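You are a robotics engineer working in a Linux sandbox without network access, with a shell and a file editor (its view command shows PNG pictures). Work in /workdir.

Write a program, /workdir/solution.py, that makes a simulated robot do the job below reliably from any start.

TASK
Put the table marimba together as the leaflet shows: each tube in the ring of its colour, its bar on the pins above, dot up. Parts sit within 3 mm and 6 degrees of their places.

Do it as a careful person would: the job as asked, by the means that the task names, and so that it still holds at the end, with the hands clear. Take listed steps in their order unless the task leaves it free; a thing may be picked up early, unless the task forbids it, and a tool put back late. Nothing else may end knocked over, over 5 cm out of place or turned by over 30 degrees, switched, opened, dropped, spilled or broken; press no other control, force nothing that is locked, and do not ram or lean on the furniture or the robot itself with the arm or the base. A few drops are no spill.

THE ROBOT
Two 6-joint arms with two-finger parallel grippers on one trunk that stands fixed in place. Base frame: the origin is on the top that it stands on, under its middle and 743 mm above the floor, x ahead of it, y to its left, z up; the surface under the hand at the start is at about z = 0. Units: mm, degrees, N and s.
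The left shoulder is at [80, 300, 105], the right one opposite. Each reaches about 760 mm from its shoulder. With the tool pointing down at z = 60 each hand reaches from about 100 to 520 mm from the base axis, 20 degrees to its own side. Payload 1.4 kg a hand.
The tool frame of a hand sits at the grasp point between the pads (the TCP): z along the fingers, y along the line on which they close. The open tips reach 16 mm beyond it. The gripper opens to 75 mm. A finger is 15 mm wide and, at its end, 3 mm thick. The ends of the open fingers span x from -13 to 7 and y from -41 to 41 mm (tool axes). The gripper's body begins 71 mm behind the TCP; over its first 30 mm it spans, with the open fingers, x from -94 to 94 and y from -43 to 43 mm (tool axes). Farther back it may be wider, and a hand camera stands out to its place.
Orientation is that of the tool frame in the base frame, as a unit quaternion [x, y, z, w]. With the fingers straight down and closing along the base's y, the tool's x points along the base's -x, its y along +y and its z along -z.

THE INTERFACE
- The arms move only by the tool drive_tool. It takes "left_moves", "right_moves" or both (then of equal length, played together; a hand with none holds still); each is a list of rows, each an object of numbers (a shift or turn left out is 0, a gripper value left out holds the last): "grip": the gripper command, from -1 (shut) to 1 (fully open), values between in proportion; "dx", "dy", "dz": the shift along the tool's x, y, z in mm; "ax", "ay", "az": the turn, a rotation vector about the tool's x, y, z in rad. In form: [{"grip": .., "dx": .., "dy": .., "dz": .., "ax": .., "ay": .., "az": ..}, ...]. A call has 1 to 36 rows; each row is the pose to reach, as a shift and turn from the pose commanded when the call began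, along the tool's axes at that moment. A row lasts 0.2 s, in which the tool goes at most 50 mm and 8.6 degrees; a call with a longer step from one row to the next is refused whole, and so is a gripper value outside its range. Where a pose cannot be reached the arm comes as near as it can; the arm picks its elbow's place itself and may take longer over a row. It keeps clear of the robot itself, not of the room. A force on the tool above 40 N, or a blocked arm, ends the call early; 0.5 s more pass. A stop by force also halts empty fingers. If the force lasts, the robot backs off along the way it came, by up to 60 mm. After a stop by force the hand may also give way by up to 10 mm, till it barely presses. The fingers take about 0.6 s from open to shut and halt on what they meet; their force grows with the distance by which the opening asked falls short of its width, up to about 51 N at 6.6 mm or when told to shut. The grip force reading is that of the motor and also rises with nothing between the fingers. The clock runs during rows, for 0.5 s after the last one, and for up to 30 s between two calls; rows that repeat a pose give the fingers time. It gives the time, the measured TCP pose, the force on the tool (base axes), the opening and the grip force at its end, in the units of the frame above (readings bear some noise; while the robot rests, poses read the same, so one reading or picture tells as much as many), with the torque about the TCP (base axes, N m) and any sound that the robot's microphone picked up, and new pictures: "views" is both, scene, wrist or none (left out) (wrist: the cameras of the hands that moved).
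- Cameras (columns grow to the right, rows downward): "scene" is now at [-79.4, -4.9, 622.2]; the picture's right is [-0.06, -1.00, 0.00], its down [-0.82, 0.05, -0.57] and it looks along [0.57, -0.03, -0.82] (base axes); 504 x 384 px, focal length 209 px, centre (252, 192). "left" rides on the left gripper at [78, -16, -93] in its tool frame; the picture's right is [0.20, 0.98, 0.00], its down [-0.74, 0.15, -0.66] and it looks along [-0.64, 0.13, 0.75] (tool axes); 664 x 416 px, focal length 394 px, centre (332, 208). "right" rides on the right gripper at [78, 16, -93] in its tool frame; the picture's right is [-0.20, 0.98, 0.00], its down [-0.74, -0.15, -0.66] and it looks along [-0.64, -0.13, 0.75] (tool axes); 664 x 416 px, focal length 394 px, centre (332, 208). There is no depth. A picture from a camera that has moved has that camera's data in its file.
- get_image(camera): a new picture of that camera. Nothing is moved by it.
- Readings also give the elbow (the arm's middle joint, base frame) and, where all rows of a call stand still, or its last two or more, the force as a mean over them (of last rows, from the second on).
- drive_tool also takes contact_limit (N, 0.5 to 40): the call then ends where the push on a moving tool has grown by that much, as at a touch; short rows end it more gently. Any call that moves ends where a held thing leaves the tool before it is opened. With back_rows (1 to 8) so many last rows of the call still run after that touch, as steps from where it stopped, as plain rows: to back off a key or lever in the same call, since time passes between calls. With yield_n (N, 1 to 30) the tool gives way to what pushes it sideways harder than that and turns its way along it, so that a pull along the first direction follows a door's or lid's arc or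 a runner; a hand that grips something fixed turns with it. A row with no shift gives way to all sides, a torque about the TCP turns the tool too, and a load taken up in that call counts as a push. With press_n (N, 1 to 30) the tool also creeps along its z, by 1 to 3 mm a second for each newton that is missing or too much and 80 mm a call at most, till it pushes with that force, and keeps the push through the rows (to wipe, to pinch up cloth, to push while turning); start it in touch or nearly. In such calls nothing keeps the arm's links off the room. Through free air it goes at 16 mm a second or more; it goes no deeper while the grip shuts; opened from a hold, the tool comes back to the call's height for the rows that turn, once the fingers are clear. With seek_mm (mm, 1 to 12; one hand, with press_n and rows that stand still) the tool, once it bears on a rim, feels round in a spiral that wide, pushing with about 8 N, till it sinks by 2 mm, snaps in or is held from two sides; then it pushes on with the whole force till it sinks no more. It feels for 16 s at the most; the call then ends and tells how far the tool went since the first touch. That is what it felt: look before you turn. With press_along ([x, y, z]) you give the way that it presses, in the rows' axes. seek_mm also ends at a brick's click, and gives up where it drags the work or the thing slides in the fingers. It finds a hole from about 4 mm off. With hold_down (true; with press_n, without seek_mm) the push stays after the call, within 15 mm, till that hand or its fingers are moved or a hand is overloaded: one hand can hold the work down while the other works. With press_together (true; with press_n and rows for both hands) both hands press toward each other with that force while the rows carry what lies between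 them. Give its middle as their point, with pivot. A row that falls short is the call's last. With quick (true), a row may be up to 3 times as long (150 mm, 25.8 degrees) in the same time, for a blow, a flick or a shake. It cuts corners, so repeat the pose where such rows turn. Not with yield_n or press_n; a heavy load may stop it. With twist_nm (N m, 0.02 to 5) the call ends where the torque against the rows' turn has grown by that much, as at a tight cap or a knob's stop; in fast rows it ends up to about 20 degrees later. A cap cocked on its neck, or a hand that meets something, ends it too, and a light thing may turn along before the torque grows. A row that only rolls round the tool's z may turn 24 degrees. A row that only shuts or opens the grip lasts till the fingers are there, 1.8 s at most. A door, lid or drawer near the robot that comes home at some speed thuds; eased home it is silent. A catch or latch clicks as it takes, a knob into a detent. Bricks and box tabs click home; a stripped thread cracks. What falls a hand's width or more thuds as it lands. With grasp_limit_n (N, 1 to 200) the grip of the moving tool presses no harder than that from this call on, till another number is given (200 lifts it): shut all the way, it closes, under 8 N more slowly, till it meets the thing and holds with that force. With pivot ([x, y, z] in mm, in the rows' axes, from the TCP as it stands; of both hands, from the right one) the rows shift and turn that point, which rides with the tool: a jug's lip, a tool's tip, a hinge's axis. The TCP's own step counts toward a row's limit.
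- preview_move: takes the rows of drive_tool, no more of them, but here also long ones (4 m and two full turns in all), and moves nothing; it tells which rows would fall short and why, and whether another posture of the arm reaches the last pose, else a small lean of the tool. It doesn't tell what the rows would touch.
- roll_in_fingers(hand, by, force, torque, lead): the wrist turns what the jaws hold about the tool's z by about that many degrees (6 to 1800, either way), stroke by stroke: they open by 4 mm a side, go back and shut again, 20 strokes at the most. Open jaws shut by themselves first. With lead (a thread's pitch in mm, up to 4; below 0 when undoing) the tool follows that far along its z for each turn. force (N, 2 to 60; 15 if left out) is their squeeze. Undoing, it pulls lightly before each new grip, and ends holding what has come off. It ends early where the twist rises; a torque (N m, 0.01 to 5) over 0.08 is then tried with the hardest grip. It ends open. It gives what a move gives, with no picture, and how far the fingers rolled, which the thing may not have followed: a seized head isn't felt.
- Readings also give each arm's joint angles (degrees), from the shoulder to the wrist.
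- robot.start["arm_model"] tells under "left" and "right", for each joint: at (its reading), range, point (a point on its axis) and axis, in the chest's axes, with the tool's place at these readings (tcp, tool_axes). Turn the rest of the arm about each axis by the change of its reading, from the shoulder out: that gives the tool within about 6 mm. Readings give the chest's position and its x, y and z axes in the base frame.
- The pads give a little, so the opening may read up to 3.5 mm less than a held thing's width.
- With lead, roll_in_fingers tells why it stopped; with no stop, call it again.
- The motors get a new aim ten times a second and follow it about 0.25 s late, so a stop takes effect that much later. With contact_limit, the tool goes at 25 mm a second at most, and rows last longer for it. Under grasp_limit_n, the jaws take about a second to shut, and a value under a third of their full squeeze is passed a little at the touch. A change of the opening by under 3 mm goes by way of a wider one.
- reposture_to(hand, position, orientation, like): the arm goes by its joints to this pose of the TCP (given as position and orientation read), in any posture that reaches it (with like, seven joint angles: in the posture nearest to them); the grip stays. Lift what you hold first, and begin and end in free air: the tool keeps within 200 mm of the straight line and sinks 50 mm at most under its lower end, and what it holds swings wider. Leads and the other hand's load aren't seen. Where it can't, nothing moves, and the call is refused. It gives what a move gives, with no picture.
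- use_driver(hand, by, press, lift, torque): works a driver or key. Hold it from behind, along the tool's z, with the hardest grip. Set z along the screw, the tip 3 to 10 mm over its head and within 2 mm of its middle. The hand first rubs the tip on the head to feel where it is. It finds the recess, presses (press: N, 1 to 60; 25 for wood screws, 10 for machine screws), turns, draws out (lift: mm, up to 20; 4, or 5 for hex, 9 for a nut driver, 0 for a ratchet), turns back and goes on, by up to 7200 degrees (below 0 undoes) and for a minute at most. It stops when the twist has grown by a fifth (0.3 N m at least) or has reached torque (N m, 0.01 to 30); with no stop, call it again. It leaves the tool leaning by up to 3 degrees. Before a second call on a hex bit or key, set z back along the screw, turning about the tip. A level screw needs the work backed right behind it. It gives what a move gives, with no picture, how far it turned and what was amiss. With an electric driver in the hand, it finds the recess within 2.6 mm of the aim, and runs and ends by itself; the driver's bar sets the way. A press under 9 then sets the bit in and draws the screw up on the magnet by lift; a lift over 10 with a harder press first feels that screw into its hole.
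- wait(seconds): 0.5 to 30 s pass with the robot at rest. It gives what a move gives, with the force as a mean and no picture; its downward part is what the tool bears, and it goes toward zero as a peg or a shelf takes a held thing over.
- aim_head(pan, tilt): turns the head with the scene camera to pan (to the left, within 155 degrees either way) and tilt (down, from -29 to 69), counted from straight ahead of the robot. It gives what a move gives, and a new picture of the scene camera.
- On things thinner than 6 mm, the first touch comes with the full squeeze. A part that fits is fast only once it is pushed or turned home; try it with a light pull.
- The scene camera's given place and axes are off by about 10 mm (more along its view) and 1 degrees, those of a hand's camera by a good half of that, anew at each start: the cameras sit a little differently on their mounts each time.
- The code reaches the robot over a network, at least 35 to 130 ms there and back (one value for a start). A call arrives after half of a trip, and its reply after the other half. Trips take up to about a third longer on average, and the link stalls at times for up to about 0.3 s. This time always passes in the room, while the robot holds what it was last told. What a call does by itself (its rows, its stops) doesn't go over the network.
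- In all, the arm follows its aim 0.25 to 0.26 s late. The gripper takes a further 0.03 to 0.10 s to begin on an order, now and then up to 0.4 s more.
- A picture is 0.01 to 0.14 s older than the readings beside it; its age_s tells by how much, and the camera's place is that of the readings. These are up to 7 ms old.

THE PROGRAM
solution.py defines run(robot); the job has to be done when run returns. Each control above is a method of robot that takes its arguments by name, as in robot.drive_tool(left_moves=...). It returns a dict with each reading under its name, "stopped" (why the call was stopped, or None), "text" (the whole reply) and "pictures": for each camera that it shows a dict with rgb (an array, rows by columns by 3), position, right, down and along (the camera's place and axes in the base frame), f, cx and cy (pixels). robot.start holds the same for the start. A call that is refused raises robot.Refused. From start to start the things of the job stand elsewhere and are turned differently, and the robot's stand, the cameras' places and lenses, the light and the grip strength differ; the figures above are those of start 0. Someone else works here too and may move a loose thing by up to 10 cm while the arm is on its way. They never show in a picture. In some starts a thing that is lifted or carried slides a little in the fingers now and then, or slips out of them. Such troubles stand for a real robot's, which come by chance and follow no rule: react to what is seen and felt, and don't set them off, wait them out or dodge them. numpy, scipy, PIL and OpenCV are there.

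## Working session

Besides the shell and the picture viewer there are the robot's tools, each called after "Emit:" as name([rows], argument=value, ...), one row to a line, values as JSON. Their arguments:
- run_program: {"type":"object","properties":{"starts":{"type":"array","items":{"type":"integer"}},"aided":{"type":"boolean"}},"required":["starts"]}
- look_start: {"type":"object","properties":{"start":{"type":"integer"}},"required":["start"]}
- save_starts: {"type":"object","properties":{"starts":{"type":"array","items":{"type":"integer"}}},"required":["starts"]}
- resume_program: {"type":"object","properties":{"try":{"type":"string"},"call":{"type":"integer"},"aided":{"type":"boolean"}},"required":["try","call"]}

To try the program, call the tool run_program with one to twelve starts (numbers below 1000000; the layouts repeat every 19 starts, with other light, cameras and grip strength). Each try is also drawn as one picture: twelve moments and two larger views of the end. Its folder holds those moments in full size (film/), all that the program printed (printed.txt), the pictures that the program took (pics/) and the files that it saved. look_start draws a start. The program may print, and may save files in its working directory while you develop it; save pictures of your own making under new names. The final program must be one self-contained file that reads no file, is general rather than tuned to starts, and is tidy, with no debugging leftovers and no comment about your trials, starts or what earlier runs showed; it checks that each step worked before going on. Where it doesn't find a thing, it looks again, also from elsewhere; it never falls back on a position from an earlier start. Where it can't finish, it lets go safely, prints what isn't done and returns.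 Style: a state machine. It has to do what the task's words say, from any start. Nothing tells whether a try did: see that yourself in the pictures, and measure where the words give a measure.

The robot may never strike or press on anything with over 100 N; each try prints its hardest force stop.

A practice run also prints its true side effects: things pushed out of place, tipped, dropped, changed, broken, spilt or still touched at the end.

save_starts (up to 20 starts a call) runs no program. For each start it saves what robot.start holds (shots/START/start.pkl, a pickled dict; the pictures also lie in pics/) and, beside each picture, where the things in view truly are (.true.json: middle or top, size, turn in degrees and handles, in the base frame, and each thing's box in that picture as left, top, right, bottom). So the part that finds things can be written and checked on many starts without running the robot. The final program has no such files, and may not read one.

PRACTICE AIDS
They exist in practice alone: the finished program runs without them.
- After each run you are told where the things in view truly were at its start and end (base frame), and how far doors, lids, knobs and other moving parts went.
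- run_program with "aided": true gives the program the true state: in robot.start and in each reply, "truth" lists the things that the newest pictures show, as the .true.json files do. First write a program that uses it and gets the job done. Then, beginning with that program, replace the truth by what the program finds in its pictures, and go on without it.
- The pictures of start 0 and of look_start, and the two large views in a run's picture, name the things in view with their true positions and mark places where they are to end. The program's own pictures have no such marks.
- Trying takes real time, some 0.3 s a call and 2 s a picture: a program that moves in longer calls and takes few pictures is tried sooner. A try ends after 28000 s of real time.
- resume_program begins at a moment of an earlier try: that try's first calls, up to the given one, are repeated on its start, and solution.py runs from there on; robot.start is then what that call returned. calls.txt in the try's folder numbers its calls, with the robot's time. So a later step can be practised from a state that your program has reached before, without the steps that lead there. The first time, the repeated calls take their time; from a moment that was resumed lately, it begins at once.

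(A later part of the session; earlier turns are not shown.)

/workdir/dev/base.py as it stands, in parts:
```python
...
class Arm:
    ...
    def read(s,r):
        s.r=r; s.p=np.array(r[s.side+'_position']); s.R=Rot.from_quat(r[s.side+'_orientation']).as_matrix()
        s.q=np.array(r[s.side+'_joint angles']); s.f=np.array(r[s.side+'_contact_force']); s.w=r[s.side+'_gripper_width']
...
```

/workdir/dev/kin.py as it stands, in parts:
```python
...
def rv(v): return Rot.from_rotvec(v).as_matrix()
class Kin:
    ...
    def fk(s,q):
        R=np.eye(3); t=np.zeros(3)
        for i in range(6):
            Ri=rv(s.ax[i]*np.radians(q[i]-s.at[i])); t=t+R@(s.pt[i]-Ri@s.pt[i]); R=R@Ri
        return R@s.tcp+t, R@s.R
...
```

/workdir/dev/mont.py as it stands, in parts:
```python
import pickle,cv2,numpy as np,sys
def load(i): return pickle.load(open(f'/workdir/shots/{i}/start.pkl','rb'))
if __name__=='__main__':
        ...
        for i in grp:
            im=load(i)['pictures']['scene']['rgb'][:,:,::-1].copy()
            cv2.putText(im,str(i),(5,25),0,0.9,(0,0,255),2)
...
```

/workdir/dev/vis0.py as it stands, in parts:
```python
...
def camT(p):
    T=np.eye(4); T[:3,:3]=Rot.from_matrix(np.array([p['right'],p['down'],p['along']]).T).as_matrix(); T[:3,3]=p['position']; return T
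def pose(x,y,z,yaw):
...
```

View /workdir/view/a.png

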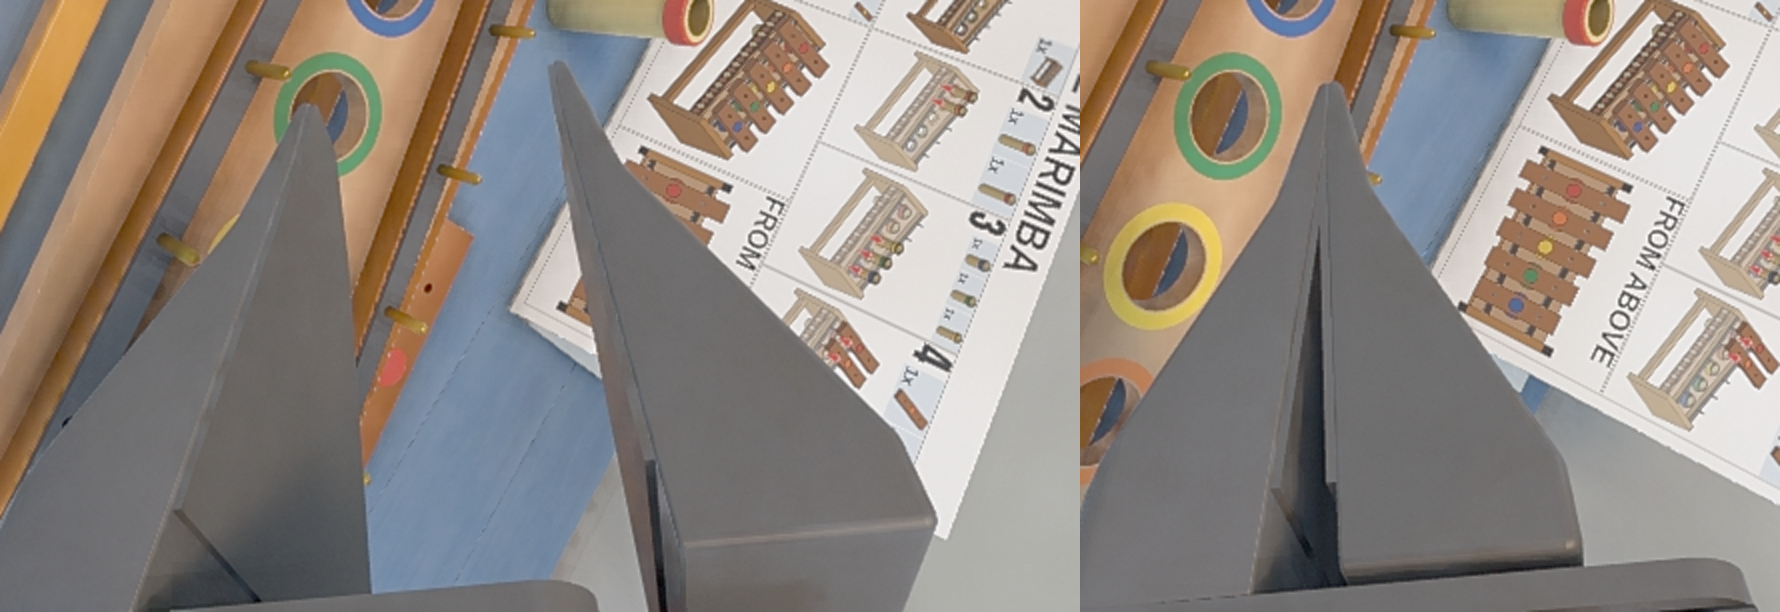

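```bash
mkdir -p /workdir/src; cd /workdir; cat > src/10_geometry.py <<'E'
"""Puts the table marimba together: five tubes into their rings, then five bars onto their pins.

The arms' readings are off by degrees, so each step is steered by the hand's own camera: models of
the frame, the parts and the fingers are fitted to the edges in its pictures. Units: mm, degrees, N.
"""
import itertools
from collections import namedtuple

import cv2
import numpy as np
from scipy.spatial.transform import Rotation

X, Y, Z = np.eye(3)

# The leaflet's order, from the frame's red end to its blue end.
COLOURS = ("red", "orange", "yellow", "green", "blue")
TUBE_LENGTHS = (106.0, 94.0, 79.0, 70.0, 62.0)
BAR_LENGTHS = (190.0, 179.0, 168.0, 157.0, 146.0)

# The frame: origin on the table under its middle, x from the red end to the blue end.
PITCH, SHELF_Z, RAIL_Z, PIN_Z = 56.0, 126.0, 141.0, 162.0
RING_OUT, RING_IN, PIN_RADIUS, RAIL_HALF = 22.3, 16.0, 2.0, 5.3
SHELF_HALF, END_IN, END_OUT, END_HALF, END_Z = 66.0, 148.0, 164.0, 85.0, 139.0
NODE = 0.276

# A tube: origin in the middle of its top, z up. A bar: origin in its dot, x along it, z up.
COLLAR_RADIUS, COLLAR_HEIGHT, TUBE_RADIUS, RIM_RADIUS, BORE_RADIUS = 18.0, 10.0, 14.0, 14.5, 11.0
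BAR_HALF, BAR_THICK, DOT_RADIUS, HOLE_RADIUS = 18.0, 15.0, 12.0, 3.3


def unit(v):
    return v / np.maximum(np.linalg.norm(v, axis=-1, keepdims=True), 1e-9)


def turn(axis, degrees):
    return Rotation.from_rotvec(np.radians(degrees) * np.asarray(axis, float)).as_matrix()


def pose(position=(0, 0, 0), rotation=None):
    T = np.eye(4)
    T[:3, 3] = position
    if rotation is not None:
        T[:3, :3] = rotation
    return T


def flat_pose(x, y, z, yaw=0.0):
    return pose((x, y, z), turn(Z, yaw))


def inverse(T):
    return pose(-T[:3, :3].T @ T[:3, 3], T[:3, :3].T)


def apply(T, points):
    return np.asarray(points, float) @ T[:3, :3].T + T[:3, 3]


def shifted(T, shift):
    return pose(T[:3, 3] + shift, T[:3, :3])


def yaw_of(T):
    return float(np.degrees(np.arctan2(T[1, 0], T[0, 0])))


def angle_between(a, b):
    return float(np.degrees(np.arccos(np.clip(unit(a) @ unit(b), -1, 1))))


def wrap(degrees, period=360.0):
    return (degrees + period / 2) % period - period / 2


def from_twist(twist):
    """The pose given by a small shift (mm) and turn (rad)."""
    return pose(twist[:3], Rotation.from_rotvec(twist[3:]).as_matrix())


def to_twist(T):
    return np.r_[T[:3, 3], Rotation.from_matrix(T[:3, :3]).as_rotvec()]


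def adjoint(T):
    """Carries a twist from the axes of T to those in which T is given."""
    A = np.zeros((6, 6))
    A[:3, :3] = A[3:, 3:] = T[:3, :3]
    A[:3, 3:] = np.cross(T[:3, 3], T[:3, :3].T).T
    return A


def spread(shift, degrees):
    """A twist's covariance from standard deviations (one for all axes, or three)."""
    return np.diag(np.r_[np.ones(3) * shift, np.ones(3) * np.radians(degrees)] ** 2)


def carried(T, covariance):
    A = adjoint(T)
    return A @ covariance @ A.T


Box = namedtuple("Box", "pose half")


def box(low, high):
    low, high = np.array(low, float), np.array(high, float)
    return Box(pose((low + high) / 2), (high - low) / 2)


def moved(T, boxes):
    return [Box(T @ b.pose, b.half) for b in boxes]


def hidden(eye, points, boxes, skin=0.6):
    """Which of the points lie behind one of the boxes."""
    result = np.zeros(len(points), bool)
    for b in boxes:
        T = inverse(b.pose)
        start, half = apply(T, eye), np.maximum(b.half - skin, 0.1)
        ray = apply(T, points) - start
        ray[np.abs(ray) < 1e-9] = 1e-9
        t0, t1 = (-half - start) / ray, (half - start) / ray
        near, far = np.minimum(t0, t1).max(axis=1), np.maximum(t0, t1).min(axis=1)
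        result |= (near < far) & (near < 1) & (far > 0)
    return result


def clearance(points, boxes):
    """Each point's distance from the nearest box, below zero inside."""
    result = np.full(points.shape[:-1], np.inf)
    for b in boxes:
        d = np.abs((points - b.pose[:3, 3]) @ b.pose[:3, :3]) - b.half
        result = np.minimum(result, np.linalg.norm(np.maximum(d, 0), axis=-1) + np.minimum(d.max(axis=-1), 0))
    return result
E
cat > src/20_fit.py <<'E'


# ---------------------------------------------------------------- fitting edge models to pictures

# Edges hold, for each sample: its place, the edge's direction, the way out of the thing's surface,
# the colour step (Lab, inside less outside; zero where any step will do) and the length it stands for.
Edges = namedtuple("Edges", "points along outward step length")
Fit = namedtuple("Fit", "pose information quality support")
LAB_WEIGHTS = np.array([0.6, 1.0, 1.0], np.float32)
ANY = np.zeros(3)


def edges(points, along, outward, step, length):
    n = len(points)
    columns = [np.broadcast_to(v, (n, 3)) for v in (points, along, outward, unit(step * LAB_WEIGHTS))]
    return Edges(*columns, np.full(n, length))


def joined(parts):
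    return Edges(*(np.concatenate(column) for column in zip(*parts)))


def chosen(model, keep):
    return Edges(*(column[keep] for column in model))


def placed(T, model):
    R = T[:3, :3].T
    return Edges(apply(T, model.points), model.along @ R, model.outward @ R, model.step, model.length)


def line(start, end, outward, step, spacing=4.0):
    start, end = np.array(start, float), np.array(end, float)
    length = np.linalg.norm(end - start)
    n = max(1, int(round(length / spacing)))
    points = start + (end - start) * ((np.arange(n) + 0.5) / n)[:, None]
    return edges(points, unit(end - start), outward, step, length / n)


def circle(centre, radius, step, n=36):
    a = np.arange(n) * 2 * np.pi / n
    out = np.stack([np.cos(a), np.sin(a), 0 * a], axis=1)
    return edges(np.array(centre) + radius * out, np.cross(Z, out), out, step, 2 * np.pi * radius / n)


def flanks(eye, x, y, low, high, radius, step, spacing):
    """The two outlines of an upright cylinder."""
    to_eye = np.array([eye[0] - x, eye[1] - y, 0.0])
    c = min(radius / max(np.linalg.norm(to_eye), 1e-6), 1.0)
    front = unit(to_eye)
    parts = []
    for side in (1, -1):
        out = c * front + side * np.sqrt(1 - c * c) * np.cross(Z, front)
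        foot = np.array([x, y, 0.0]) + radius * out
        parts.append(line(foot + low * Z, foot + high * Z, out, step, spacing))
    return joined(parts)


def to_lab(rgb):
    return cv2.cvtColor(np.asarray(rgb, np.float32) / 255, cv2.COLOR_RGB2Lab)


class Picture:
    """One picture with its lens. Poses handed to it are those of a thing in the camera's axes."""

    def __init__(self, shot):
        self.rgb = np.asarray(shot["rgb"])
        self.size = np.array(self.rgb.shape[1::-1])
        self.f, self.centre = shot["f"], np.array([shot["cx"], shot["cy"]]) - 0.5
        axes = np.array([shot["right"], shot["down"], shot["along"]]).T
        self.told = pose(shot["position"], Rotation.from_matrix(axes).as_matrix())
        self.lab = cv2.GaussianBlur(to_lab(self.rgb) * LAB_WEIGHTS, (0, 0), 0.6)
        self.blind = np.zeros(self.rgb.shape[:2], np.uint8)
        self._slopes = {}

    def project(self, Q):
        return self.f * Q[..., :2] / np.maximum(Q[..., 2:], 1.0) + self.centre

    def open_at(self, uv, border=3):
        inside = np.all((uv > border) & (uv < self.size - 1 - border), axis=-1)
        i = np.clip(uv, 0, self.size - 1).astype(int)
        return inside & (self.blind[i[..., 1], i[..., 0]] == 0)

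    def colours(self, uv):
        uv = np.asarray(uv, np.float32)
        return cv2.remap(self.lab, uv[..., 0], uv[..., 1], cv2.INTER_CUBIC, borderMode=cv2.BORDER_REPLICATE)

    def slopes(self, scale):
        """Colour gradients of bounded size, in a picture that is smaller by the scale."""
        if scale not in self._slopes:
            small = cv2.resize(self.lab, None, fx=1 / scale, fy=1 / scale, interpolation=cv2.INTER_AREA)
            g = np.dstack([cv2.Sobel(small, cv2.CV_32F, 1, 0) / 4, cv2.Sobel(small, cv2.CV_32F, 0, 1) / 4])
            g /= np.sqrt((g * g).sum(axis=2, keepdims=True) + 12.0 ** 2)
            g[cv2.resize(self.blind, small.shape[1::-1], interpolation=cv2.INTER_NEAREST) > 0] = 0
            self._slopes[scale] = cv2.GaussianBlur(g, (0, 0), 0.7)
        return self._slopes[scale]

    def trace(self, model, T):
        """Where the samples fall, their normals, their weights and how they move with the pose."""
        Q = apply(T, model.points)
        uv = self.project(Q)
        tangent = (self.project(Q + 0.1 * model.along @ T[:3, :3].T) - uv) * 10
        outward = self.project(Q + 0.1 * model.outward @ T[:3, :3].T) - uv
        normal = unit(tangent[:, ::-1] * [-1, 1])
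        normal *= np.where((normal * outward).sum(axis=1) < 0, -1, 1)[:, None]
        weight = np.minimum(np.linalg.norm(tangent, axis=1) * model.length / 6, 1.5) * (Q[:, 2] > 25)
        depth = np.maximum(Q[:, 2:], 1.0)
        du = self.f / depth * (X - Q[:, :1] / depth * Z)
        dv = self.f / depth * (Y - Q[:, 1:2] / depth * Z)
        J = np.stack([np.hstack([du, np.cross(Q, du)]), np.hstack([dv, np.cross(Q, dv)])], axis=1)
        return uv, normal, weight, J

    def search(self, model, T, covariance, tries=80):
        """The pose within the uncertainty whose edges agree best with the picture's."""
        uv, _, weight, J = self.trace(model, T)
        keep = np.flatnonzero((weight > 0) & np.all(np.abs(uv - self.centre) < self.size / 2 + 30, axis=1))
        if len(keep) < 8:
            return T
        keep = keep[::1 + len(keep) // 350]
        model, J, share = chosen(model, keep), J[keep], weight[keep] / weight[keep].sum()
        root = np.linalg.cholesky(covariance + 1e-12 * np.eye(6))
        A = J @ root
        mean = np.einsum("n,nij->ij", share, A)
        reach = float(np.clip(2.7 * np.linalg.norm(mean, 2), 3, 110))
        rest = ((A - mean) * np.sqrt(share)[:, None, None]).reshape(-1, 6)
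        _, sizes, ways = np.linalg.svd(rest, full_matrices=False)
        scale = 3 if reach > 40 and self.f > 300 else 2 if reach > 12 and self.f > 300 else 1
        pitch = 2.2 * scale
        while np.prod(2 * np.round(2.2 * sizes / pitch) + 1) > 2 * tries:
            pitch *= 1.15
        steps = [np.arange(-round(2.2 * s / pitch), round(2.2 * s / pitch) + 1) * pitch / max(s, 1e-6) for s in sizes]
        grid = np.array([g for g in itertools.product(*steps) if np.linalg.norm(g) < 2.9]) @ ways
        r = int(reach / scale) + 1
        slopes = np.pad(self.slopes(scale), ((2 * r, 2 * r), (2 * r, 2 * r), (0, 0)))
        shifts = np.dstack(np.meshgrid(np.arange(-r, r + 1), np.arange(-r, r + 1))) * float(scale)
        undo = np.linalg.pinv(mean)
        best = (-np.inf, None)
        for g in grid:
            g = g - undo @ (mean @ g)
            trial = from_twist(root @ g) @ T
            uv, normal, _, _ = self.trace(model, trial)
            kernel = -(normal[:, :, None] * model.step[:, None, :]).reshape(-1, 6) * share[:, None]
            corner = np.round((uv + 0.5) / scale - 0.5).astype(int) + r
            ok = np.all((corner >= 0) & (corner < np.array(slopes.shape[1::-1]) - 2 * r), axis=1)
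            score = np.zeros((2 * r + 1, 2 * r + 1), np.float32)
            for (u, v), k in zip(corner[ok], kernel[ok].astype(np.float32)):
                score += slopes[v:v + 2 * r + 1, u:u + 2 * r + 1] @ k
            score = score * np.exp(-0.015 * (((shifts @ undo.T + g) ** 2).sum(axis=2)))
            i = np.unravel_index(score.argmax(), score.shape)
            if score[i] > best[0]:
                best = (score[i], uv + shifts[i], trial)
        _, goal, trial = best
        prior = np.linalg.inv(root @ root.T)
        for _ in range(3):
            uv, _, _, J = self.trace(model, trial)
            H = np.einsum("n,nij,nik->jk", share, J, J) + prior
            b = np.einsum("n,nij,ni->j", share, J, goal - uv) - prior @ to_twist(trial @ inverse(T))
            trial = from_twist(np.linalg.solve(H, b)) @ trial
        return trial

    def nearest_edges(self, model, uv, normal, reach):
        """For each sample, the offset along its normal of the best colour step, and how good that is."""
        offsets = np.arange(-reach - 1.25, reach + 1.26, 0.5)
        spots = uv[:, None] + offsets[None, :, None] * normal[:, None]
        side = normal[:, None, ::-1] * [-1, 1]
        profile = (self.colours(spots) * 2 + self.colours(spots + side) + self.colours(spots - side)) / 4
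        step = profile[:, :-3] - profile[:, 3:]
        offsets = offsets[:-3] + 0.75
        size = np.linalg.norm(step, axis=2)
        signed = np.any(model.step != 0, axis=1)[:, None]
        response = np.where(signed, np.einsum("nkc,nc->nk", step, model.step), 0.8 * size)
        before, here, after = response[:, :-2], response[:, 1:-1], response[:, 2:]
        merit = np.clip(here / np.sqrt(size[:, 1:-1] ** 2 + 5.0 ** 2), 0, None) ** 1.5
        merit *= (here >= before) & (here > after)
        j = (merit * np.exp(-0.5 * (offsets[1:-1] / reach) ** 2)).argmax(axis=1)
        at = np.arange(len(j)), j
        fine = 0.25 * (before[at] - after[at]) / np.minimum(before[at] - 2 * here[at] + after[at], -1e-6)
        return offsets[1:-1][j] + np.clip(fine, -0.25, 0.25), merit[at]

    def refine(self, shape, T, prior_pose, covariance, reaches=(7, 5, 3, 2, 2)):
        """Pulls the model onto the picture's edges; shape(eye) gives the edges seen from a place."""
        prior = np.linalg.inv(covariance + 1e-12 * np.eye(6))
        fit = Fit(T, np.zeros((6, 6)), 0.0, 0.0)
        for reach in reaches:
            model = shape(inverse(T)[:3, 3])
            uv, normal, weight, _ = self.trace(model, T)
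            keep = self.open_at(uv) & (weight > 0)
            if keep.sum() < 6:
                return Fit(T, np.zeros((6, 6)), 0.0, 0.0)
            model, uv, normal, weight = chosen(model, keep), uv[keep], normal[keep], weight[keep]
            offset, merit = self.nearest_edges(model, uv, normal, reach)
            goal = uv + offset[:, None] * normal
            trust = np.clip(merit / 0.4, 0, 1) * (merit > 0.08)
            for width in (reach / 2, reach / 3, reach / 3):
                uv, _, _, J = self.trace(model, T)
                miss = ((goal - uv) * normal).sum(axis=1)
                J = np.einsum("ni,nij->nj", normal, J)
                w = weight * trust / (1 + (miss / width) ** 2) ** 2 / max(1.0, reach / 2)
                H = J.T @ (w[:, None] * J)
                b = J.T @ (w * miss) - prior @ to_twist(T @ inverse(prior_pose))
                T = from_twist(np.linalg.solve(H + prior, b)) @ T
            support = float((weight * trust * (np.abs(miss) < 1.0)).sum())
            fit = Fit(T, H, support / weight.sum(), support)
        return fit

    def find(self, shape, T, covariance, tries=80):
        """Fits a model whose pose is known as well as the covariance says (a twist in camera axes)."""
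        start = self.search(shape(inverse(T)[:3, 3]), T, covariance, tries)
        fits = [self.refine(shape, s, T, covariance) for s in (start, T)]
        return max(fits, key=lambda fit: fit.support * fit.quality)
E
cat > src/30_models.py <<'E'


# ---------------------------------------------------------------- what the things look like

def lab_of(*rgb):
    return to_lab([[rgb]])[0, 0].astype(float)


PAINT = (lab_of(215, 55, 50), lab_of(240, 120, 55), lab_of(230, 195, 60), lab_of(55, 145, 95), lab_of(50, 90, 180))
TABLE, SHELF, OAK = lab_of(85, 115, 160), lab_of(195, 140, 100), lab_of(185, 110, 45)
ROSEWOOD, FELT, BAMBOO = lab_of(150, 80, 50), lab_of(70, 68, 72), lab_of(165, 145, 95)
CREAM, BORE, HOLE = lab_of(225, 195, 135), lab_of(85, 60, 25), lab_of(40, 20, 15)
BRASS_STEP, FELT_STEP = np.array([0.0, -0.45, 1.0]), np.array([-1.6, -0.5, -0.4])


def seat_x(i):
    return PITCH * (i - 2)


def rail_y(x):
    return NODE * np.interp(x, (-10 * PITCH, 10 * PITCH), (BAR_LENGTHS[2] + 110, BAR_LENGTHS[2] - 110))


def frame_boxes():
    boxes = [box((-END_IN, -SHELF_HALF, SHELF_Z - 14), (END_IN, SHELF_HALF, SHELF_Z))]
    for side in (1, -1):
        boxes.append(Box(pose((side * (END_IN + END_OUT) / 2, 0, END_Z / 2)),
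                         np.array([(END_OUT - END_IN) / 2, END_HALF, END_Z / 2])))
        slant = np.degrees(np.arctan2(side * (rail_y(PITCH) - rail_y(0)), PITCH))
        boxes.append(Box(flat_pose(0, side * rail_y(0), (SHELF_Z + RAIL_Z) / 2, slant),
                         np.array([END_IN + 2, RAIL_HALF, (RAIL_Z - SHELF_Z) / 2])))
    return boxes


def frame_edges(eye, tubes=()):
    """The frame's edges; the inner rims of the rings that hold tubes are left out."""
    parts = []
    for i in range(5):
        centre = (seat_x(i), 0, SHELF_Z)
        parts.append(circle(centre, RING_OUT, PAINT[i] - SHELF))
        if i not in tubes:
            parts.append(circle(centre, RING_IN, SHELF - PAINT[i], 24))
        for side in (1, -1):
            parts.append(flanks(eye, seat_x(i), side * rail_y(seat_x(i)), RAIL_Z + 2, PIN_Z - 4,
                                PIN_RADIUS, BRASS_STEP, 2.5))
    for side in (1, -1):
        for face in (1, -1):
            ends = [(x, side * rail_y(x) + face * RAIL_HALF, RAIL_Z) for x in (-END_IN, END_IN)]
            parts.append(line(*ends, face * Y, FELT_STEP, 7))
        if side * eye[1] < SHELF_HALF:
            parts.append(line((-140, side * SHELF_HALF, SHELF_Z), (140, side * SHELF_HALF, SHELF_Z),
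                              side * Y, SHELF - TABLE, 10))
        if side * eye[0] < END_OUT:
            parts.append(line((side * END_OUT, -72, END_Z), (side * END_OUT, 72, END_Z), side * X, OAK - TABLE, 7))
    model = joined(parts)
    return chosen(model, ~hidden(eye, model.points, FRAME_BOXES))


FRAME_BOXES = frame_boxes()
E
cat > dev/lib.py <<'E'
import glob,pickle,json,sys,time,os
_src=''.join(open(f).read() for f in sorted(glob.glob('/workdir/src/*.py')))
exec(compile(_src,'/workdir/dev/_all.py','exec'),globals()); open('/workdir/dev/_all.py','w').write(_src)
np.set_printoptions(linewidth=200,suppress=True,precision=2)
def draw(pic,model,T,im=None,s=2,col=(255,255,255)):
    if im is None: im=cv2.resize(pic.rgb[:,:,::-1],None,fx=s,fy=s,interpolation=cv2.INTER_CUBIC)
    Q=apply(T,model.points); uv=pic.project(Q)
    for u in uv[pic.open_at(uv)&(Q[:,2]>20)]: cv2.circle(im,tuple((((u+.5)*s-.5)*16).astype(int).tolist()),12,col,-1,16,4)
    return im
def sheet(ims,cols,name='a'):
    ims=list(ims); H=max(i.shape[0] for i in ims);W=max(i.shape[1] for i in ims)
    ims=[cv2.copyMakeBorder(i,0,H-i.shape[0],0,W-i.shape[1],0) for i in ims]
    while len(ims)%cols: ims.append(ims[0]*0)
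    cv2.imwrite(f'/workdir/view/{name}.png',np.vstack([np.hstack(ims[j:j+cols]) for j in range(0,len(ims),cols)]))
def label(im,t): cv2.putText(im,str(t),(3,14),0,0.5,(0,255,255),1,16); return im
def start(i): return pickle.load(open(f'/workdir/shots/{i}/start.pkl','rb'))
E
cat > dev/cal1.py <<'E'
from lib import *
out={}
for run,F in(('007_start18',flat_pose(320,-10,0,-2)),('007_start7',flat_pose(306,0,0,104))):
    L=pickle.load(open(f'/workdir/runs/{run}/log.pkl','rb'))
    for side in('left','right'):
        E=[e for e in L if e['side']==side and e['r']['pictures']]; ims=[]; rec=[]
        for e in E[:30]:
            pic=Picture(e['r']['pictures'][side]); T=inverse(pic.told)@F
            C=spread(4,0.7)+carried(pose((0,40,-100)),spread(6,2.2))
            t=time.time(); fit=pic.find(frame_edges,T,C)
            d=to_twist(fit.pose@inverse(T))
            if len(rec)<16: print(run,side,len(rec),f'q {fit.quality:.2f} s {fit.support:.0f}',d[:3],np.degrees(d[3:]),f'{time.time()-t:.1f}s')
            rec.append((e,fit)); ims.append(label(draw(pic,frame_edges(inverse(fit.pose)[:3,3]),fit.pose,s=1),len(rec)-1))
        out[run,side]=(F,rec); sheet(ims[:16],4,run+side)
pickle.dump({k:(F,[(e,tuple(f)) for e,f in r]) for k,(F,r) in out.items()},open('/tmp/cal1.pkl','wb'))
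E
cd dev; python3 cal1.py
```

```text
007_start18 left 0 q 0.76 s 421 [ 5.4  -1.51  7.6 ] [-1.33  0.84  0.13] 0.4s
007_start18 left 1 q 0.80 s 370 [ 4.35 -1.14  9.07] [-1.43  0.18 -0.42] 0.3s
007_start18 left 2 q 0.72 s 363 [ 3.79 -2.09  9.3 ] [-1.39  0.34 -0.09] 0.2s
007_start18 left 3 q 0.67 s 417 [ 4.57 -1.67  9.31] [-1.62  0.16 -0.22] 0.3s
007_start18 left 4 q 0.77 s 338 [ 3.37 -1.29  9.8 ] [-1.4   0.22  0.21] 0.2s
007_start18 left 5 q 0.75 s 472 [ 4.35 -1.07  9.25] [-1.63  0.12 -0.5 ] 0.3s
007_start18 left 6 q 0.89 s 419 [ 5.57 -2.32  6.51] [ 0.02 -2.03  0.12] 0.2s
007_start18 left 7 q 0.89 s 449 [ 5.77 -1.94  3.81] [ 0.67 -1.81  0.55] 0.3s
007_start18 left 8 q 0.64 s 338 [ 5.9  -2.49  2.62] [ 1.2  -1.64  0.38] 0.2s
007_start18 left 9 q 0.69 s 479 [ 7.13 -0.59  3.83] [ 1.69 -1.63  0.42] 0.3s
007_start18 left 10 q 0.59 s 382 [ 7.75 -0.91  4.22] [ 1.31 -1.7   0.61] 0.2s
007_start18 left 11 q 0.77 s 498 [ 8.61 -0.32  4.2 ] [ 1.3  -1.63  0.79] 0.3s
007_start18 left 12 q 0.85 s 496 [8.23 1.77 5.93] [ 1.46 -1.21  0.98] 0.2s
007_start18 left 13 q 0.83 s 518 [ 4.57 -0.49  1.18] [ 1.71 -1.09  0.09] 0.3s
007_start18 left 14 q 0.88 s 548 [ 7.96 -0.17  3.38] [ 1.29 -1.26  0.82] 0.3s
007_start18 left 15 q 0.65 s 382 [ 8.04 -2.11  2.17] [ 1.5  -1.13  1.09] 0.2s
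007_start18 right 0 q 0.93 s 529 [14.02 -3.39  0.  ] [-0.15 -3.24  2.74] 0.3s
007_start18 right 1 q 0.61 s 307 [11.91 -2.62  2.53] [-0.02 -2.81  2.97] 0.3s
007_start18 right 2 q 0.78 s 416 [14.7  -5.03  0.4 ] [-0.32 -3.47  2.7 ] 0.3s
007_start18 right 3 q 0.88 s 493 [13.85 -4.78  1.15] [-0.16 -3.49  2.97] 0.3s
007_start18 right 4 q 0.77 s 371 [12.33 -5.29  1.73] [-0.18 -3.35  2.88] 0.3s
007_start18 right 5 q 0.66 s 400 [11.7 -3.1  1.2] [-0.45 -3.22  2.49] 0.3s
007_start18 right 6 q 0.87 s 340 [10.47  1.96  4.17] [-0.02 -3.03  3.05] 0.2s
007_start18 right 7 q 0.84 s 417 [10.43  0.48  4.17] [-0.37 -2.76  2.94] 0.4s
007_start18 right 8 q 0.75 s 379 [12.42  2.63  4.74] [-0.06 -3.14  2.9 ] 0.3s
007_start18 right 9 q 0.74 s 423 [13.31  2.46  4.63] [-0.19 -3.25  2.83] 0.3s
007_start18 right 10 q 0.89 s 444 [12.91  2.    4.18] [ 0.04 -3.06  2.73] 0.2s
007_start18 right 11 q 0.78 s 497 [13.43  1.37  2.37] [ 0.13 -2.88  2.82] 0.3s
007_start18 right 12 q 0.84 s 560 [13.84  1.87  4.19] [-0.14 -3.19  2.88] 0.3s
007_start18 right 13 q 0.83 s 521 [11.34  1.22  2.76] [-0.11 -2.7   2.75] 0.4s
007_start18 right 14 q 0.85 s 502 [12.56  2.26  2.69] [-0.04 -2.71  2.98] 0.3s
007_start18 right 15 q 0.72 s 514 [14.99  2.51  3.77] [-0.07 -3.06  2.99] 0.4s
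007_start7 left 0 q 0.62 s 380 [11.6  -4.83 -3.43] [ 1.69 -2.1   2.23] 0.2s
007_start7 left 1 q 0.62 s 341 [12.71 -4.29 -2.49] [ 1.49 -1.38  2.87] 0.2s
007_start7 left 2 q 0.71 s 398 [13.93 -3.73 -2.68] [ 1.67 -1.72  2.44] 0.2s
007_start7 left 3 q 0.74 s 485 [13.6  -1.75 -5.05] [ 1.46 -1.33  3.1 ] 0.4s
007_start7 left 4 q 0.79 s 351 [14.74 -4.59 -2.26] [ 1.67 -1.72  2.2 ] 0.2s
007_start7 left 5 q 0.67 s 427 [13.47 -1.75 -4.13] [ 1.27 -1.04  3.21] 0.4s
007_start7 left 6 q 0.65 s 321 [6.98 2.12 3.49] [ 0.74 -0.35  2.27] 0.2s
007_start7 left 7 q 0.61 s 324 [4.98 0.53 6.22] [-0.15 -0.67  1.74] 0.2s
007_start7 left 8 q 0.79 s 453 [ 4.69 -0.27  3.94] [-0.02 -1.03  2.31] 0.2s
007_start7 left 9 q 0.65 s 411 [2.08 0.6  3.21] [ 0.06 -0.7   2.09] 0.3s
007_start7 left 10 q 0.66 s 377 [ 1.48 -0.34  3.33] [-0.21 -0.83  1.71] 0.2s
007_start7 left 11 q 0.65 s 420 [ 1.42 -1.81  5.9 ] [-0.36 -0.78  1.65] 0.3s
007_start7 left 12 q 0.71 s 391 [ 0.87 -4.77  4.59] [-0.79 -0.92  1.62] 0.3s
007_start7 left 13 q 0.70 s 400 [ 3.44 -2.62  4.13] [-0.23 -1.51  1.72] 0.3s
007_start7 left 14 q 0.67 s 392 [ 1.29 -3.26  6.29] [-0.45 -0.94  1.44] 0.2s
007_start7 left 15 q 0.73 s 390 [ 0.9  -3.49  4.01] [-0.41 -1.08  1.5 ] 0.2s
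007_start7 right 0 q 0.79 s 463 [ -2.27 -21.53   7.87] [-2.17  3.46  0.79] 0.3s
007_start7 right 1 q 0.74 s 401 [ -2.96 -22.04   8.09] [-1.81  3.72  1.19] 0.3s
007_start7 right 2 q 0.88 s 448 [ -7.94 -19.41   1.7 ] [-0.09  3.9   2.06] 0.3s
007_start7 right 3 q 0.75 s 435 [-10.53 -19.13   4.57] [-0.12  4.36  0.63] 0.3s
007_start7 right 4 q 0.75 s 449 [-14.74 -16.1    0.56] [1.48 3.69 1.7 ] 0.4s
007_start7 right 5 q 0.74 s 419 [ 4.02  9.84 -1.16] [ 2.2  -2.67  2.78] 0.4s
007_start7 right 6 q 0.85 s 452 [ 9.18  7.39 -3.18] [ 2.15 -3.13  2.56] 0.4s
007_start7 right 7 q 0.85 s 455 [ 9.54  7.3  -2.64] [ 2.27 -3.38  2.01] 0.4s
007_start7 right 8 q 0.79 s 438 [ 9.5   6.98 -3.94] [ 2.28 -3.45  1.68] 0.3s
007_start7 right 9 q 0.89 s 478 [6.12 5.98 1.26] [ 1.78 -3.9   0.84] 0.3s
007_start7 right 10 q 0.62 s 346 [0.47 8.06 3.51] [ 1.6  -3.65 -0.11] 0.3s
007_start7 right 11 q 0.82 s 477 [ 9.29  8.71 -0.58] [ 1.62 -3.98  1.45] 0.3s
007_start7 right 12 q 0.61 s 393 [0.89 9.37 5.85] [ 1.44 -3.78 -1.36] 0.4s
007_start7 right 13 q 0.62 s 353 [-0.74  6.78  9.85] [ 0.79 -3.56 -1.78] 0.3s
007_start7 right 14 q 0.87 s 464 [8.66 4.77 4.69] [ 0.41 -4.3   0.2 ] 0.3s
007_start7 right 15 q 0.71 s 375 [14.19  3.65 -2.71] [ 0.73 -4.16  1.66] 0.3s
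```

```bash
cd /workdir/dev; cat > cal2.py <<'E'
from lib import *
from kin import Kin, rv
from scipy.optimize import least_squares
D=pickle.load(open('/tmp/cal1.pkl','rb'))
def axes(k,q):
    R=np.eye(3); t=np.zeros(3); out=[]
    for i in range(6):
        out.append((R@k.pt[i]+t,R@k.ax[i]))
        Ri=rv(k.ax[i]*np.radians(q[i]-k.at[i])); t=t+R@(k.pt[i]-Ri@k.pt[i]); R=R@Ri
    return out,pose(R@k.tcp+t,R@k.R)
for (run,side),(F,rec) in D.items():
    k=Kin(start(int(run.split('start')[1])),side)
    rows=[]
    for e,f in rec:
        q=np.array(e['r'][side+'_joint angles'])[[0,1,3,4,5,6]]; pic=Picture(e['r']['pictures'][side])
        ax,T=axes(k,q); Ti=inverse(pic.told)
        J=np.array([-adjoint(Ti)@np.r_[np.cross(p,a),a] for p,a in ax]).T*np.pi/180
        d=to_twist(f[0]@inverse(Ti@F))
        # gravity torques
        ms=[(1,(ax[1][0]+ax[2][0])/2,1.3),(2,(ax[2][0]+ax[3][0])/2,1.0),(3,ax[4][0],.45),(4,ax[5][0],.4),(5,apply(T,[-35,0,-75]),.6)]
        tau=np.array([sum(np.cross(c-ax[j][0],[0,0,-9.81e-3*m])@ax[j][1] for l,c,m in ms if l>=j) for j in range(6)])
        rows.append((q,J,d,f[1],tau,Ti@F))
    print(run,side)
    for mode in ['off','off+sag','off+sag+sign']:
        def A(r):
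            q,J,d,H,tau,T=r
            cols=[np.eye(6),J,adjoint(T)[:,[0,1,2,5]]]
            cols+=[J*tau*('sag' in mode),J*np.tanh(tau/0.03)*('sign' in mode)]
            return np.hstack(cols)
        sd=np.r_[[4]*3,[.008]*3,[2]*6,.3,.3,.5,.005,[1]*6,[1]*6]
        P=np.diag(1/sd**2); b=np.zeros(len(sd))
        for r in rows[:16]:
            W=np.linalg.inv(np.linalg.inv(r[3])+spread(.3,.1)); P=P+A(r).T@W@A(r); b+=A(r).T@W@r[2]
        x=np.linalg.solve(P,b); res=np.array([r[2]-A(r)@x for r in rows])
        at=np.array([adjoint(inverse(pose((0,0,130))))@e for e in res])
        print(' ',mode,'rms',np.sqrt((at[:16,:3]**2).mean(0)),np.degrees(np.sqrt((res[:16,3:]**2).mean(0))),'cam',x[:3],np.degrees(x[3:6]),'off',x[6:12])
    print('   frame',x[12:16],'sag',x[16:22],'sign',x[22:28],'tau',rows[0][4])
    if run.endswith('7') and side=='right':
        for r,e in zip(rows,res): print(r[0].round(0),np.linalg.solve(r[1],e))
E
python3 cal2.py; python3 -c "
import cv2
cv2.imwrite('/workdir/view/a.png',cv2.imread('/workdir/view/007_start7left.png')[:832,:1328])"
```

```text
007_start18 left
  off rms [0.56 0.93 0.77] [0.23 0.13 0.13] cam [ 4.33 -1.34  7.05] [ 0.03 -0.11 -0.23] off [-0.19  0.3  -0.04  1.03  1.03  0.52]
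  off+sag rms [0.52 0.95 0.68] [0.23 0.13 0.12] cam [ 4.26 -1.21  7.26] [ 0.11 -0.06 -0.19] off [-0.16  0.47 -0.75  1.03  1.05  0.54]
  off+sag+sign rms [0.55 0.86 0.65] [0.24 0.11 0.1 ] cam [ 4.2  -1.37  7.65] [-0.14 -0.11 -0.22] off [-0.17  0.28 -0.69  0.71  1.05  0.52]
   frame [-0.24  0.24 -0.45  0.  ] sag [ 0.   -0.    0.14  0.03 -0.82  0.22] sign [ 0.    0.07 -0.17  0.18  0.49 -0.18] tau [ 0.    2.19  5.7   0.95 -0.45  0.02]
007_start18 right
  off rms [0.85 0.6  0.64] [0.14 0.17 0.16] cam [ 4.5  -0.1   3.08] [-0.05 -0.21 -0.01] off [ 0.01  0.21 -0.14  0.08 -0.5  -4.79]
  off+sag rms [0.76 0.62 0.63] [0.14 0.18 0.16] cam [ 4.5  -0.11  3.1 ] [-0.04 -0.22 -0.02] off [ 0.02  0.16 -0.42 -0.07 -0.5  -4.79]
  off+sag+sign rms [0.78 0.63 0.59] [0.13 0.17 0.16] cam [ 4.52 -0.11  3.07] [-0.06 -0.22 -0.01] off [ 0.03  0.12 -0.28 -0.08 -0.5  -4.77]
   frame [ 0.04 -0.18 -0.22  0.02] sag [ 0.    0.01  0.04  0.2  -0.35  0.01] sign [ 0.    0.03 -0.07 -0.02  0.14 -0.05] tau [ 0.    2.77  5.58  0.94 -0.44  0.02]
007_start7 left
  off rms [1.11 1.11 1.02] [0.33 0.27 0.22] cam [ 3.69 -2.7   0.15] [ 0.63 -0.25 -0.29] off [-0.18 -0.36  0.56 -0.62 -1.74  1.99]
  off+sag rms [1.1  1.   0.83] [0.31 0.29 0.19] cam [ 3.67 -2.95 -0.29] [ 0.49 -0.3  -0.32] off [-0.26 -1.07  1.19 -0.73 -1.79  1.95]
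  off+sag+sign rms [1.12 0.92 0.75] [0.31 0.27 0.18] cam [ 3.38 -2.83  0.36] [ 0.38 -0.3  -0.29] off [-0.24 -0.84  1.03 -0.67 -1.78  1.95]
   frame [-0.42 -0.36 -0.72 -0.02] sag [ 0.    0.11 -0.06  0.22 -0.17  0.07] sign [ 0.   -0.21  0.26 -0.17  0.42  0.15] tau [ 0.    2.18  5.71  0.96 -0.44  0.02]
007_start7 right
  off rms [1.35 0.97 1.05] [0.17 0.26 0.24] cam [-3.57 -5.27  2.38] [-0.07  0.02  0.24] off [ 2.26 -0.85  0.72 -3.39  1.93 -0.46]
  off+sag rms [1.29 0.87 0.46] [0.18 0.28 0.26] cam [-3.57 -6.05  2.14] [-0.05 -0.1   0.11] off [ 2.36 -1.96  1.2  -3.5   2.   -0.29]
  off+sag+sign rms [1.31 0.89 0.45] [0.18 0.27 0.22] cam [-3.61 -6.15  2.31] [-0.18 -0.08  0.14] off [ 2.37 -1.63  1.02 -2.91  2.   -0.29]
   frame [ 0.4  -0.99  0.45  0.03] sag [ 0.    0.16  0.03 -0.05 -0.15 -0.01] sign [ 0.   -0.41  0.26 -0.73  0.17 -0.21] tau [ 0.    2.78  5.62  0.98 -0.43  0.02]
[  75.  -21.  109.   59.  135. -106.] [ 0.3   0.02  0.18 -0.06  0.43  0.26]
[ 74. -24. 107.  71. 139. -98.] [0.63 0.11 0.01 0.04 0.55 0.07]
[ 66. -22. 108.  69. 126. -77.] [ 0.37 -0.25  0.56 -0.44  0.33  0.09]
[ 78.  -6. 106.  82. 144. -62.] [ 0.12 -0.42  0.74 -0.38  0.36  0.49]
[ 62.   8.  79.  84. 128. -49.] [ 0.25 -1.09  1.82 -1.27  0.33  0.21]
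[ 18. -13. 108.  63.  34.  44.] [ 0.22  0.03 -0.34 -0.01  0.13  0.26]
[ 15. -21. 109.  80.  35.  57.] [-0.05  0.28 -0.35  0.28 -0.04 -0.25]
[ 14. -14. 103.  80.  41.  63.] [-0.09  0.02 -0.09  0.19  0.06 -0.22]
[15. -1. 96. 74. 38. 70.] [-0.18 -0.25  0.14 -0.18  0.24  0.09]
[ 24. -25. 105.  70.  46.  77.] [-0.24  0.32 -0.37  0.17  0.04  0.1 ]
[ 42. -10. 101.  52.  62.  78.] [ 0.01  0.09  0.06 -0.14  0.09  0.2 ]
[ 23.  -7. 108.  55.  42.  79.] [ 0.2  -0.36  0.36 -0.54  0.12  0.24]
[53. 17. 64. 82. 83. 88.] [ 0.27 -1.34  2.3  -1.46  0.37  0.33]
[58.  7. 66. 80. 91. 94.] [ 0.36 -0.56  1.13 -0.7   0.37  0.29]
[ 31. -19. 113.  52.  58. 101.] [ 0.21  0.19 -0.23  0.17  0.2  -0.03]
[ 20. -20. 108.  65.  31. 104.] [ 0.13 -0.22  0.13 -0.29  0.03  0.44]
[ 42. -11. 101.  52.  62.  78.] [ 0.03  0.04  0.12 -0.13  0.14  0.29]
[ 42. -10. 101.  52.  62.  77.] [ 0.28  0.13 -0.08  0.02  0.03  0.18]
[ 42. -10. 101.  52.  62.  77.] [-0.01  0.08  0.04 -0.14  0.09  0.17]
[ 42. -10. 101.  51.  62.  77.] [ 0.03  0.01  0.13 -0.17  0.11  0.17]
[ 42. -11. 101.  51.  63.  77.] [ 0.26 -0.09  0.06 -0.2   0.2   0.42]
[ 42. -10. 101.  52.  63.  77.] [ 0.06  0.07  0.03 -0.11  0.07  0.21]
[ 42. -10. 100.  52.  63.  77.] [ 0.03  0.15 -0.13 -0.03  0.08  0.24]
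[ 42. -10. 100.  52.  63.  78.] [ 0.16 -0.05  0.15 -0.25  0.27  0.32]
[ 42. -10. 100.  51.  63.  77.] [ 0.02  0.15 -0.08 -0.06 -0.02  0.18]
[ 42. -10. 100.  51.  63.  77.] [ 0.08  0.07 -0.01 -0.14  0.13  0.25]
[ 42. -10. 100.  52.  62.  77.] [ 0.12  0.24 -0.22  0.08 -0.07  0.2 ]
[ 42. -10. 100.  52.  62.  77.] [ 0.09  0.14 -0.09 -0.06 -0.01  0.25]
[ 42. -10. 100.  52.  62.  77.] [ 0.11  0.09 -0.1  -0.02  0.11  0.25]
[ 42. -10. 100.  52.  62.  77.] [ 0.02  0.15 -0.12  0.03 -0.02  0.12]
```

View /workdir/view/a.png

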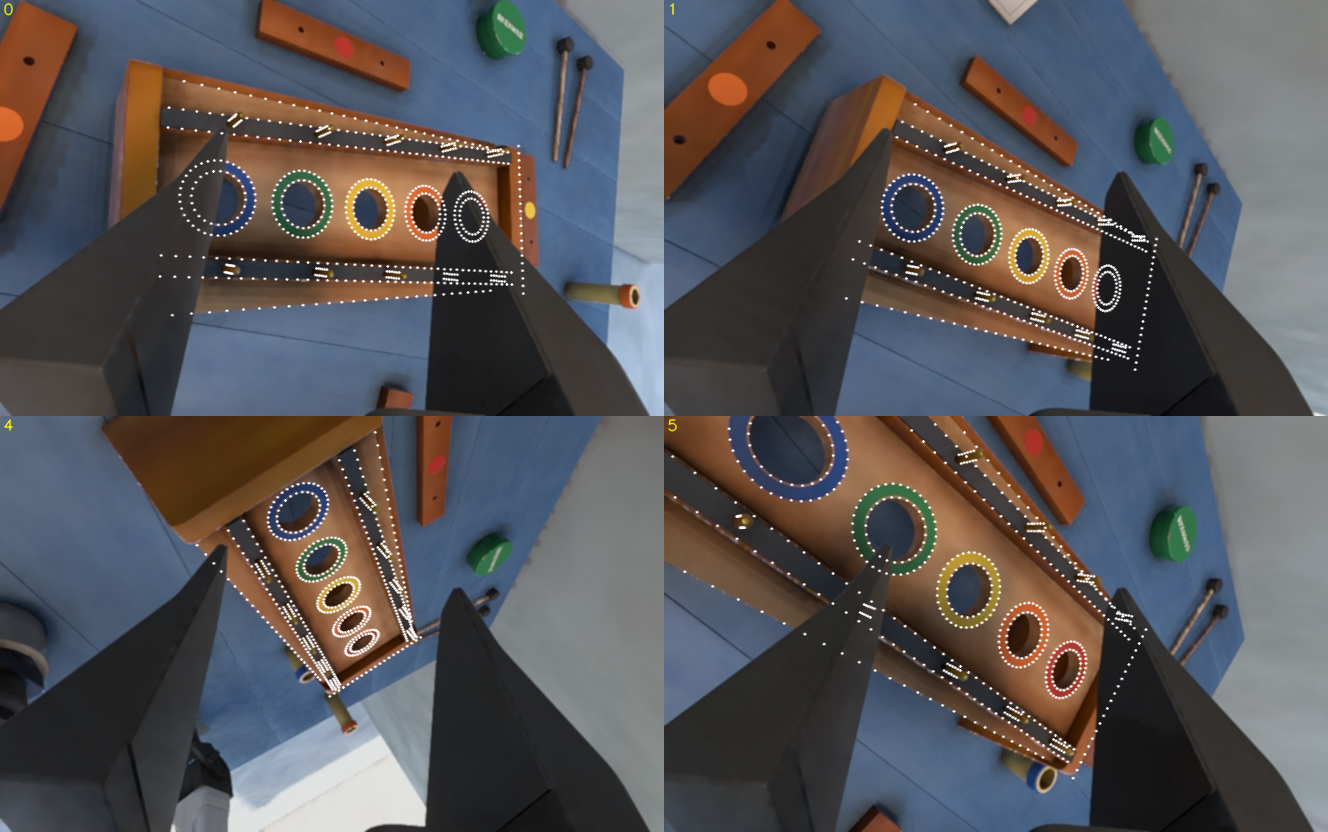

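```bash
cd /workdir/dev; cat > fing1.py <<'E'
from lib import *
from scipy.optimize import least_squares
def tool(r,side): return pose(r[side+'_position'],Rotation.from_quat(r[side+'_orientation']).as_matrix())
L=pickle.load(open('/workdir/runs/007_start7/log.pkl','rb'))
E=[e for e in L if e['side']=='right' and e['r']['pictures']]
Ms=[inverse(Picture(e['r']['pictures']['right']).told)@tool(e['r'],'right') for e in E]
print(np.std([to_twist(m@inverse(Ms[0])) for m in Ms],axis=0)*[1,1,1,57,57,57]); print(inverse(Ms[0]).round(4).tolist())
M=from_twist(np.r_[-3.6,-6.1,2.3,np.radians([-.1,-.1,.1])])@Ms[0]; pic=Picture(E[0]['r']['pictures']['right'])
O=dict(tip=[(37.9,-1,252.5,161.5),(37.9,1,378,141),(.2,1,317.5,151.5),(.2,-1,313,152)],
knee=[(37.9,-1,222.5,212.5),(37.9,1,412.5,192.5),(.2,1,336,205),(.2,-1,286.5,208)],
c1=[(37.9,1,548.5,326),(.2,1,431.5,339)],c2=[(37.9,1,567.5,370),(.2,1,441.5,385)],ifb=[(37.9,1,441.5,382.5),(.2,1,321,398.5)],
pad=[(37.9,-1,188.5,365),(37.9,1,427.5,340),(.2,1,318,351),(.2,-1,286,354)])
for n,o in O.items():
    f=lambda p:np.concatenate([pic.project(apply(M,[p[0],s*(w/2+p[1]),p[2]]))-[u,v] for w,s,u,v in o])
    r=least_squares(f,[0,5,-10]); print(n,r.x,np.abs(r.fun).max())
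for u in[(263.5,172.5),(275,240),(285.5,406)]:
    f=lambda p:pic.project(apply(M,[p[0],-37.9/2,p[1]]))-u
    print(u,least_squares(f,[0,-10]).x)
E
python3 fing1.py
```

```text
[0.73 0.48 0.26 0.05 0.04 0.05]
[[-0.2027, -0.738, -0.6436, 78.506], [0.9792, -0.1529, -0.1331, 15.6062], [-0.0002, -0.6572, 0.7537, -92.8853], [0.0, 0.0, 0.0, 1.0]]
tip [10.44  0.75  4.44] 1.2903845485237184
knee [  9.14   6.64 -19.31] 6.602601718529058
c1 [ 12.05  22.89 -62.85] 0.28151032115926
c2 [ 10.78  23.05 -69.88] 1.7622255653624848
ifb [ 12.93   4.04 -71.11] 2.5576057557746026
pad [ 10.71   3.07 -62.16] 2.14770062110631
(263.5, 172.5) [3.93 7.57]
(275, 240) [-14.21  -6.26]
(285.5, 406) [-40.69 -49.25]
```

```bash
cd /workdir/dev; cat > fing2.py <<'E'
from lib import *
from kin import Kin
def tool(r,side): return pose(r[side+'_position'],Rotation.from_quat(r[side+'_orientation']).as_matrix())
L=pickle.load(open('/workdir/runs/007_start7/log.pkl','rb'))
E=[e for e in L if e['side']=='right' and e['r']['pictures']]
k=Kin(start(7),'right')
for e in E[:18:2]+E[-5:]:
    r=e['r']; q=np.array(r['right_joint angles'])[[0,1,3,4,5,6]]; Tq=pose(*k.fk(q)); C=Picture(r['pictures']['right']).told
    print((inverse(tool(r,'right'))@C)[:3,3],(inverse(Tq)@C)[:3,3],Tq[:3,3]-r['right_position'],r['pictures']['right']['age_s'],r['chest position'])
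ims=[]
for e in E[-5:]:
    im=e['r']['pictures']['right']['rgb'][110:200,170:470,::-1]
    ims.append(label(cv2.resize((255*(im/255.)**.6).astype(np.uint8),None,fx=3,fy=3,interpolation=cv2.INTER_CUBIC),e['r']['right_gripper_width']))
sheet(ims,2)
E
python3 fing2.py
```

```text
[ 78.51  15.61 -92.89] [ 78.42  15.78 -93.17] [ 0.1   0.25 -0.07] 0.05 [0.1, 0.1, 105.0]
[ 78.06  14.84 -93.39] [ 78.13  15.36 -93.54] [0.3  0.37 0.09] 0.025 [0.1, 0.1, 105.0]
[ 77.74  14.82 -93.34] [ 77.54  14.9  -93.49] [ 0.09 -0.36 -0.19] 0.045 [0.1, 0.1, 105.0]
[ 77.09  17.   -93.84] [ 77.29  16.93 -93.97] [ 0.1   0.03 -0.21] 0.038 [0.1, 0.1, 105.0]
[ 77.33  16.88 -94.15] [ 77.08  16.92 -93.92] [-0.16  0.13  0.36] 0.033 [0.1, 0.1, 105.0]
[ 76.78  16.61 -93.94] [ 76.83  16.92 -93.93] [-0.07 -0.16 -0.19] 0.04 [0.1, 0.1, 105.0]
[ 76.65  17.12 -94.07] [ 76.52  16.94 -94.08] [-0.01  0.16  0.06] 0.038 [0.1, 0.1, 105.0]
[ 77.22  17.07 -93.78] [ 76.93  17.15 -93.64] [-0.14  0.1   0.25] 0.043 [0.1, 0.1, 105.0]
[ 76.85  16.92 -93.91] [ 76.79  16.99 -93.92] [-0.13 -0.13 -0.12] 0.023 [0.1, 0.1, 105.0]
[ 76.73  17.06 -93.6 ] [ 76.74  16.96 -94.05] [ 0.18  0.1  -0.28] 0.037 [0.1, 0.1, 105.0]
[ 76.5   17.02 -93.79] [ 76.89  16.8  -94.02] [ 0.42  0.   -0.18] 0.04 [0.1, 0.1, 105.0]
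[ 76.65  16.86 -93.73] [ 76.81  16.85 -93.99] [ 0.28 -0.   -0.18] 0.032 [0.1, 0.1, 105.0]
[ 76.53  17.11 -93.75] [ 77.01  16.82 -93.96] [ 0.52 -0.1  -0.18] 0.025 [0.1, 0.1, 105.0]
[ 76.6   16.88 -93.73] [ 76.75  16.91 -93.9 ] [ 0.21  0.04 -0.13] 0.051 [0.1, 0.1, 105.0]
```

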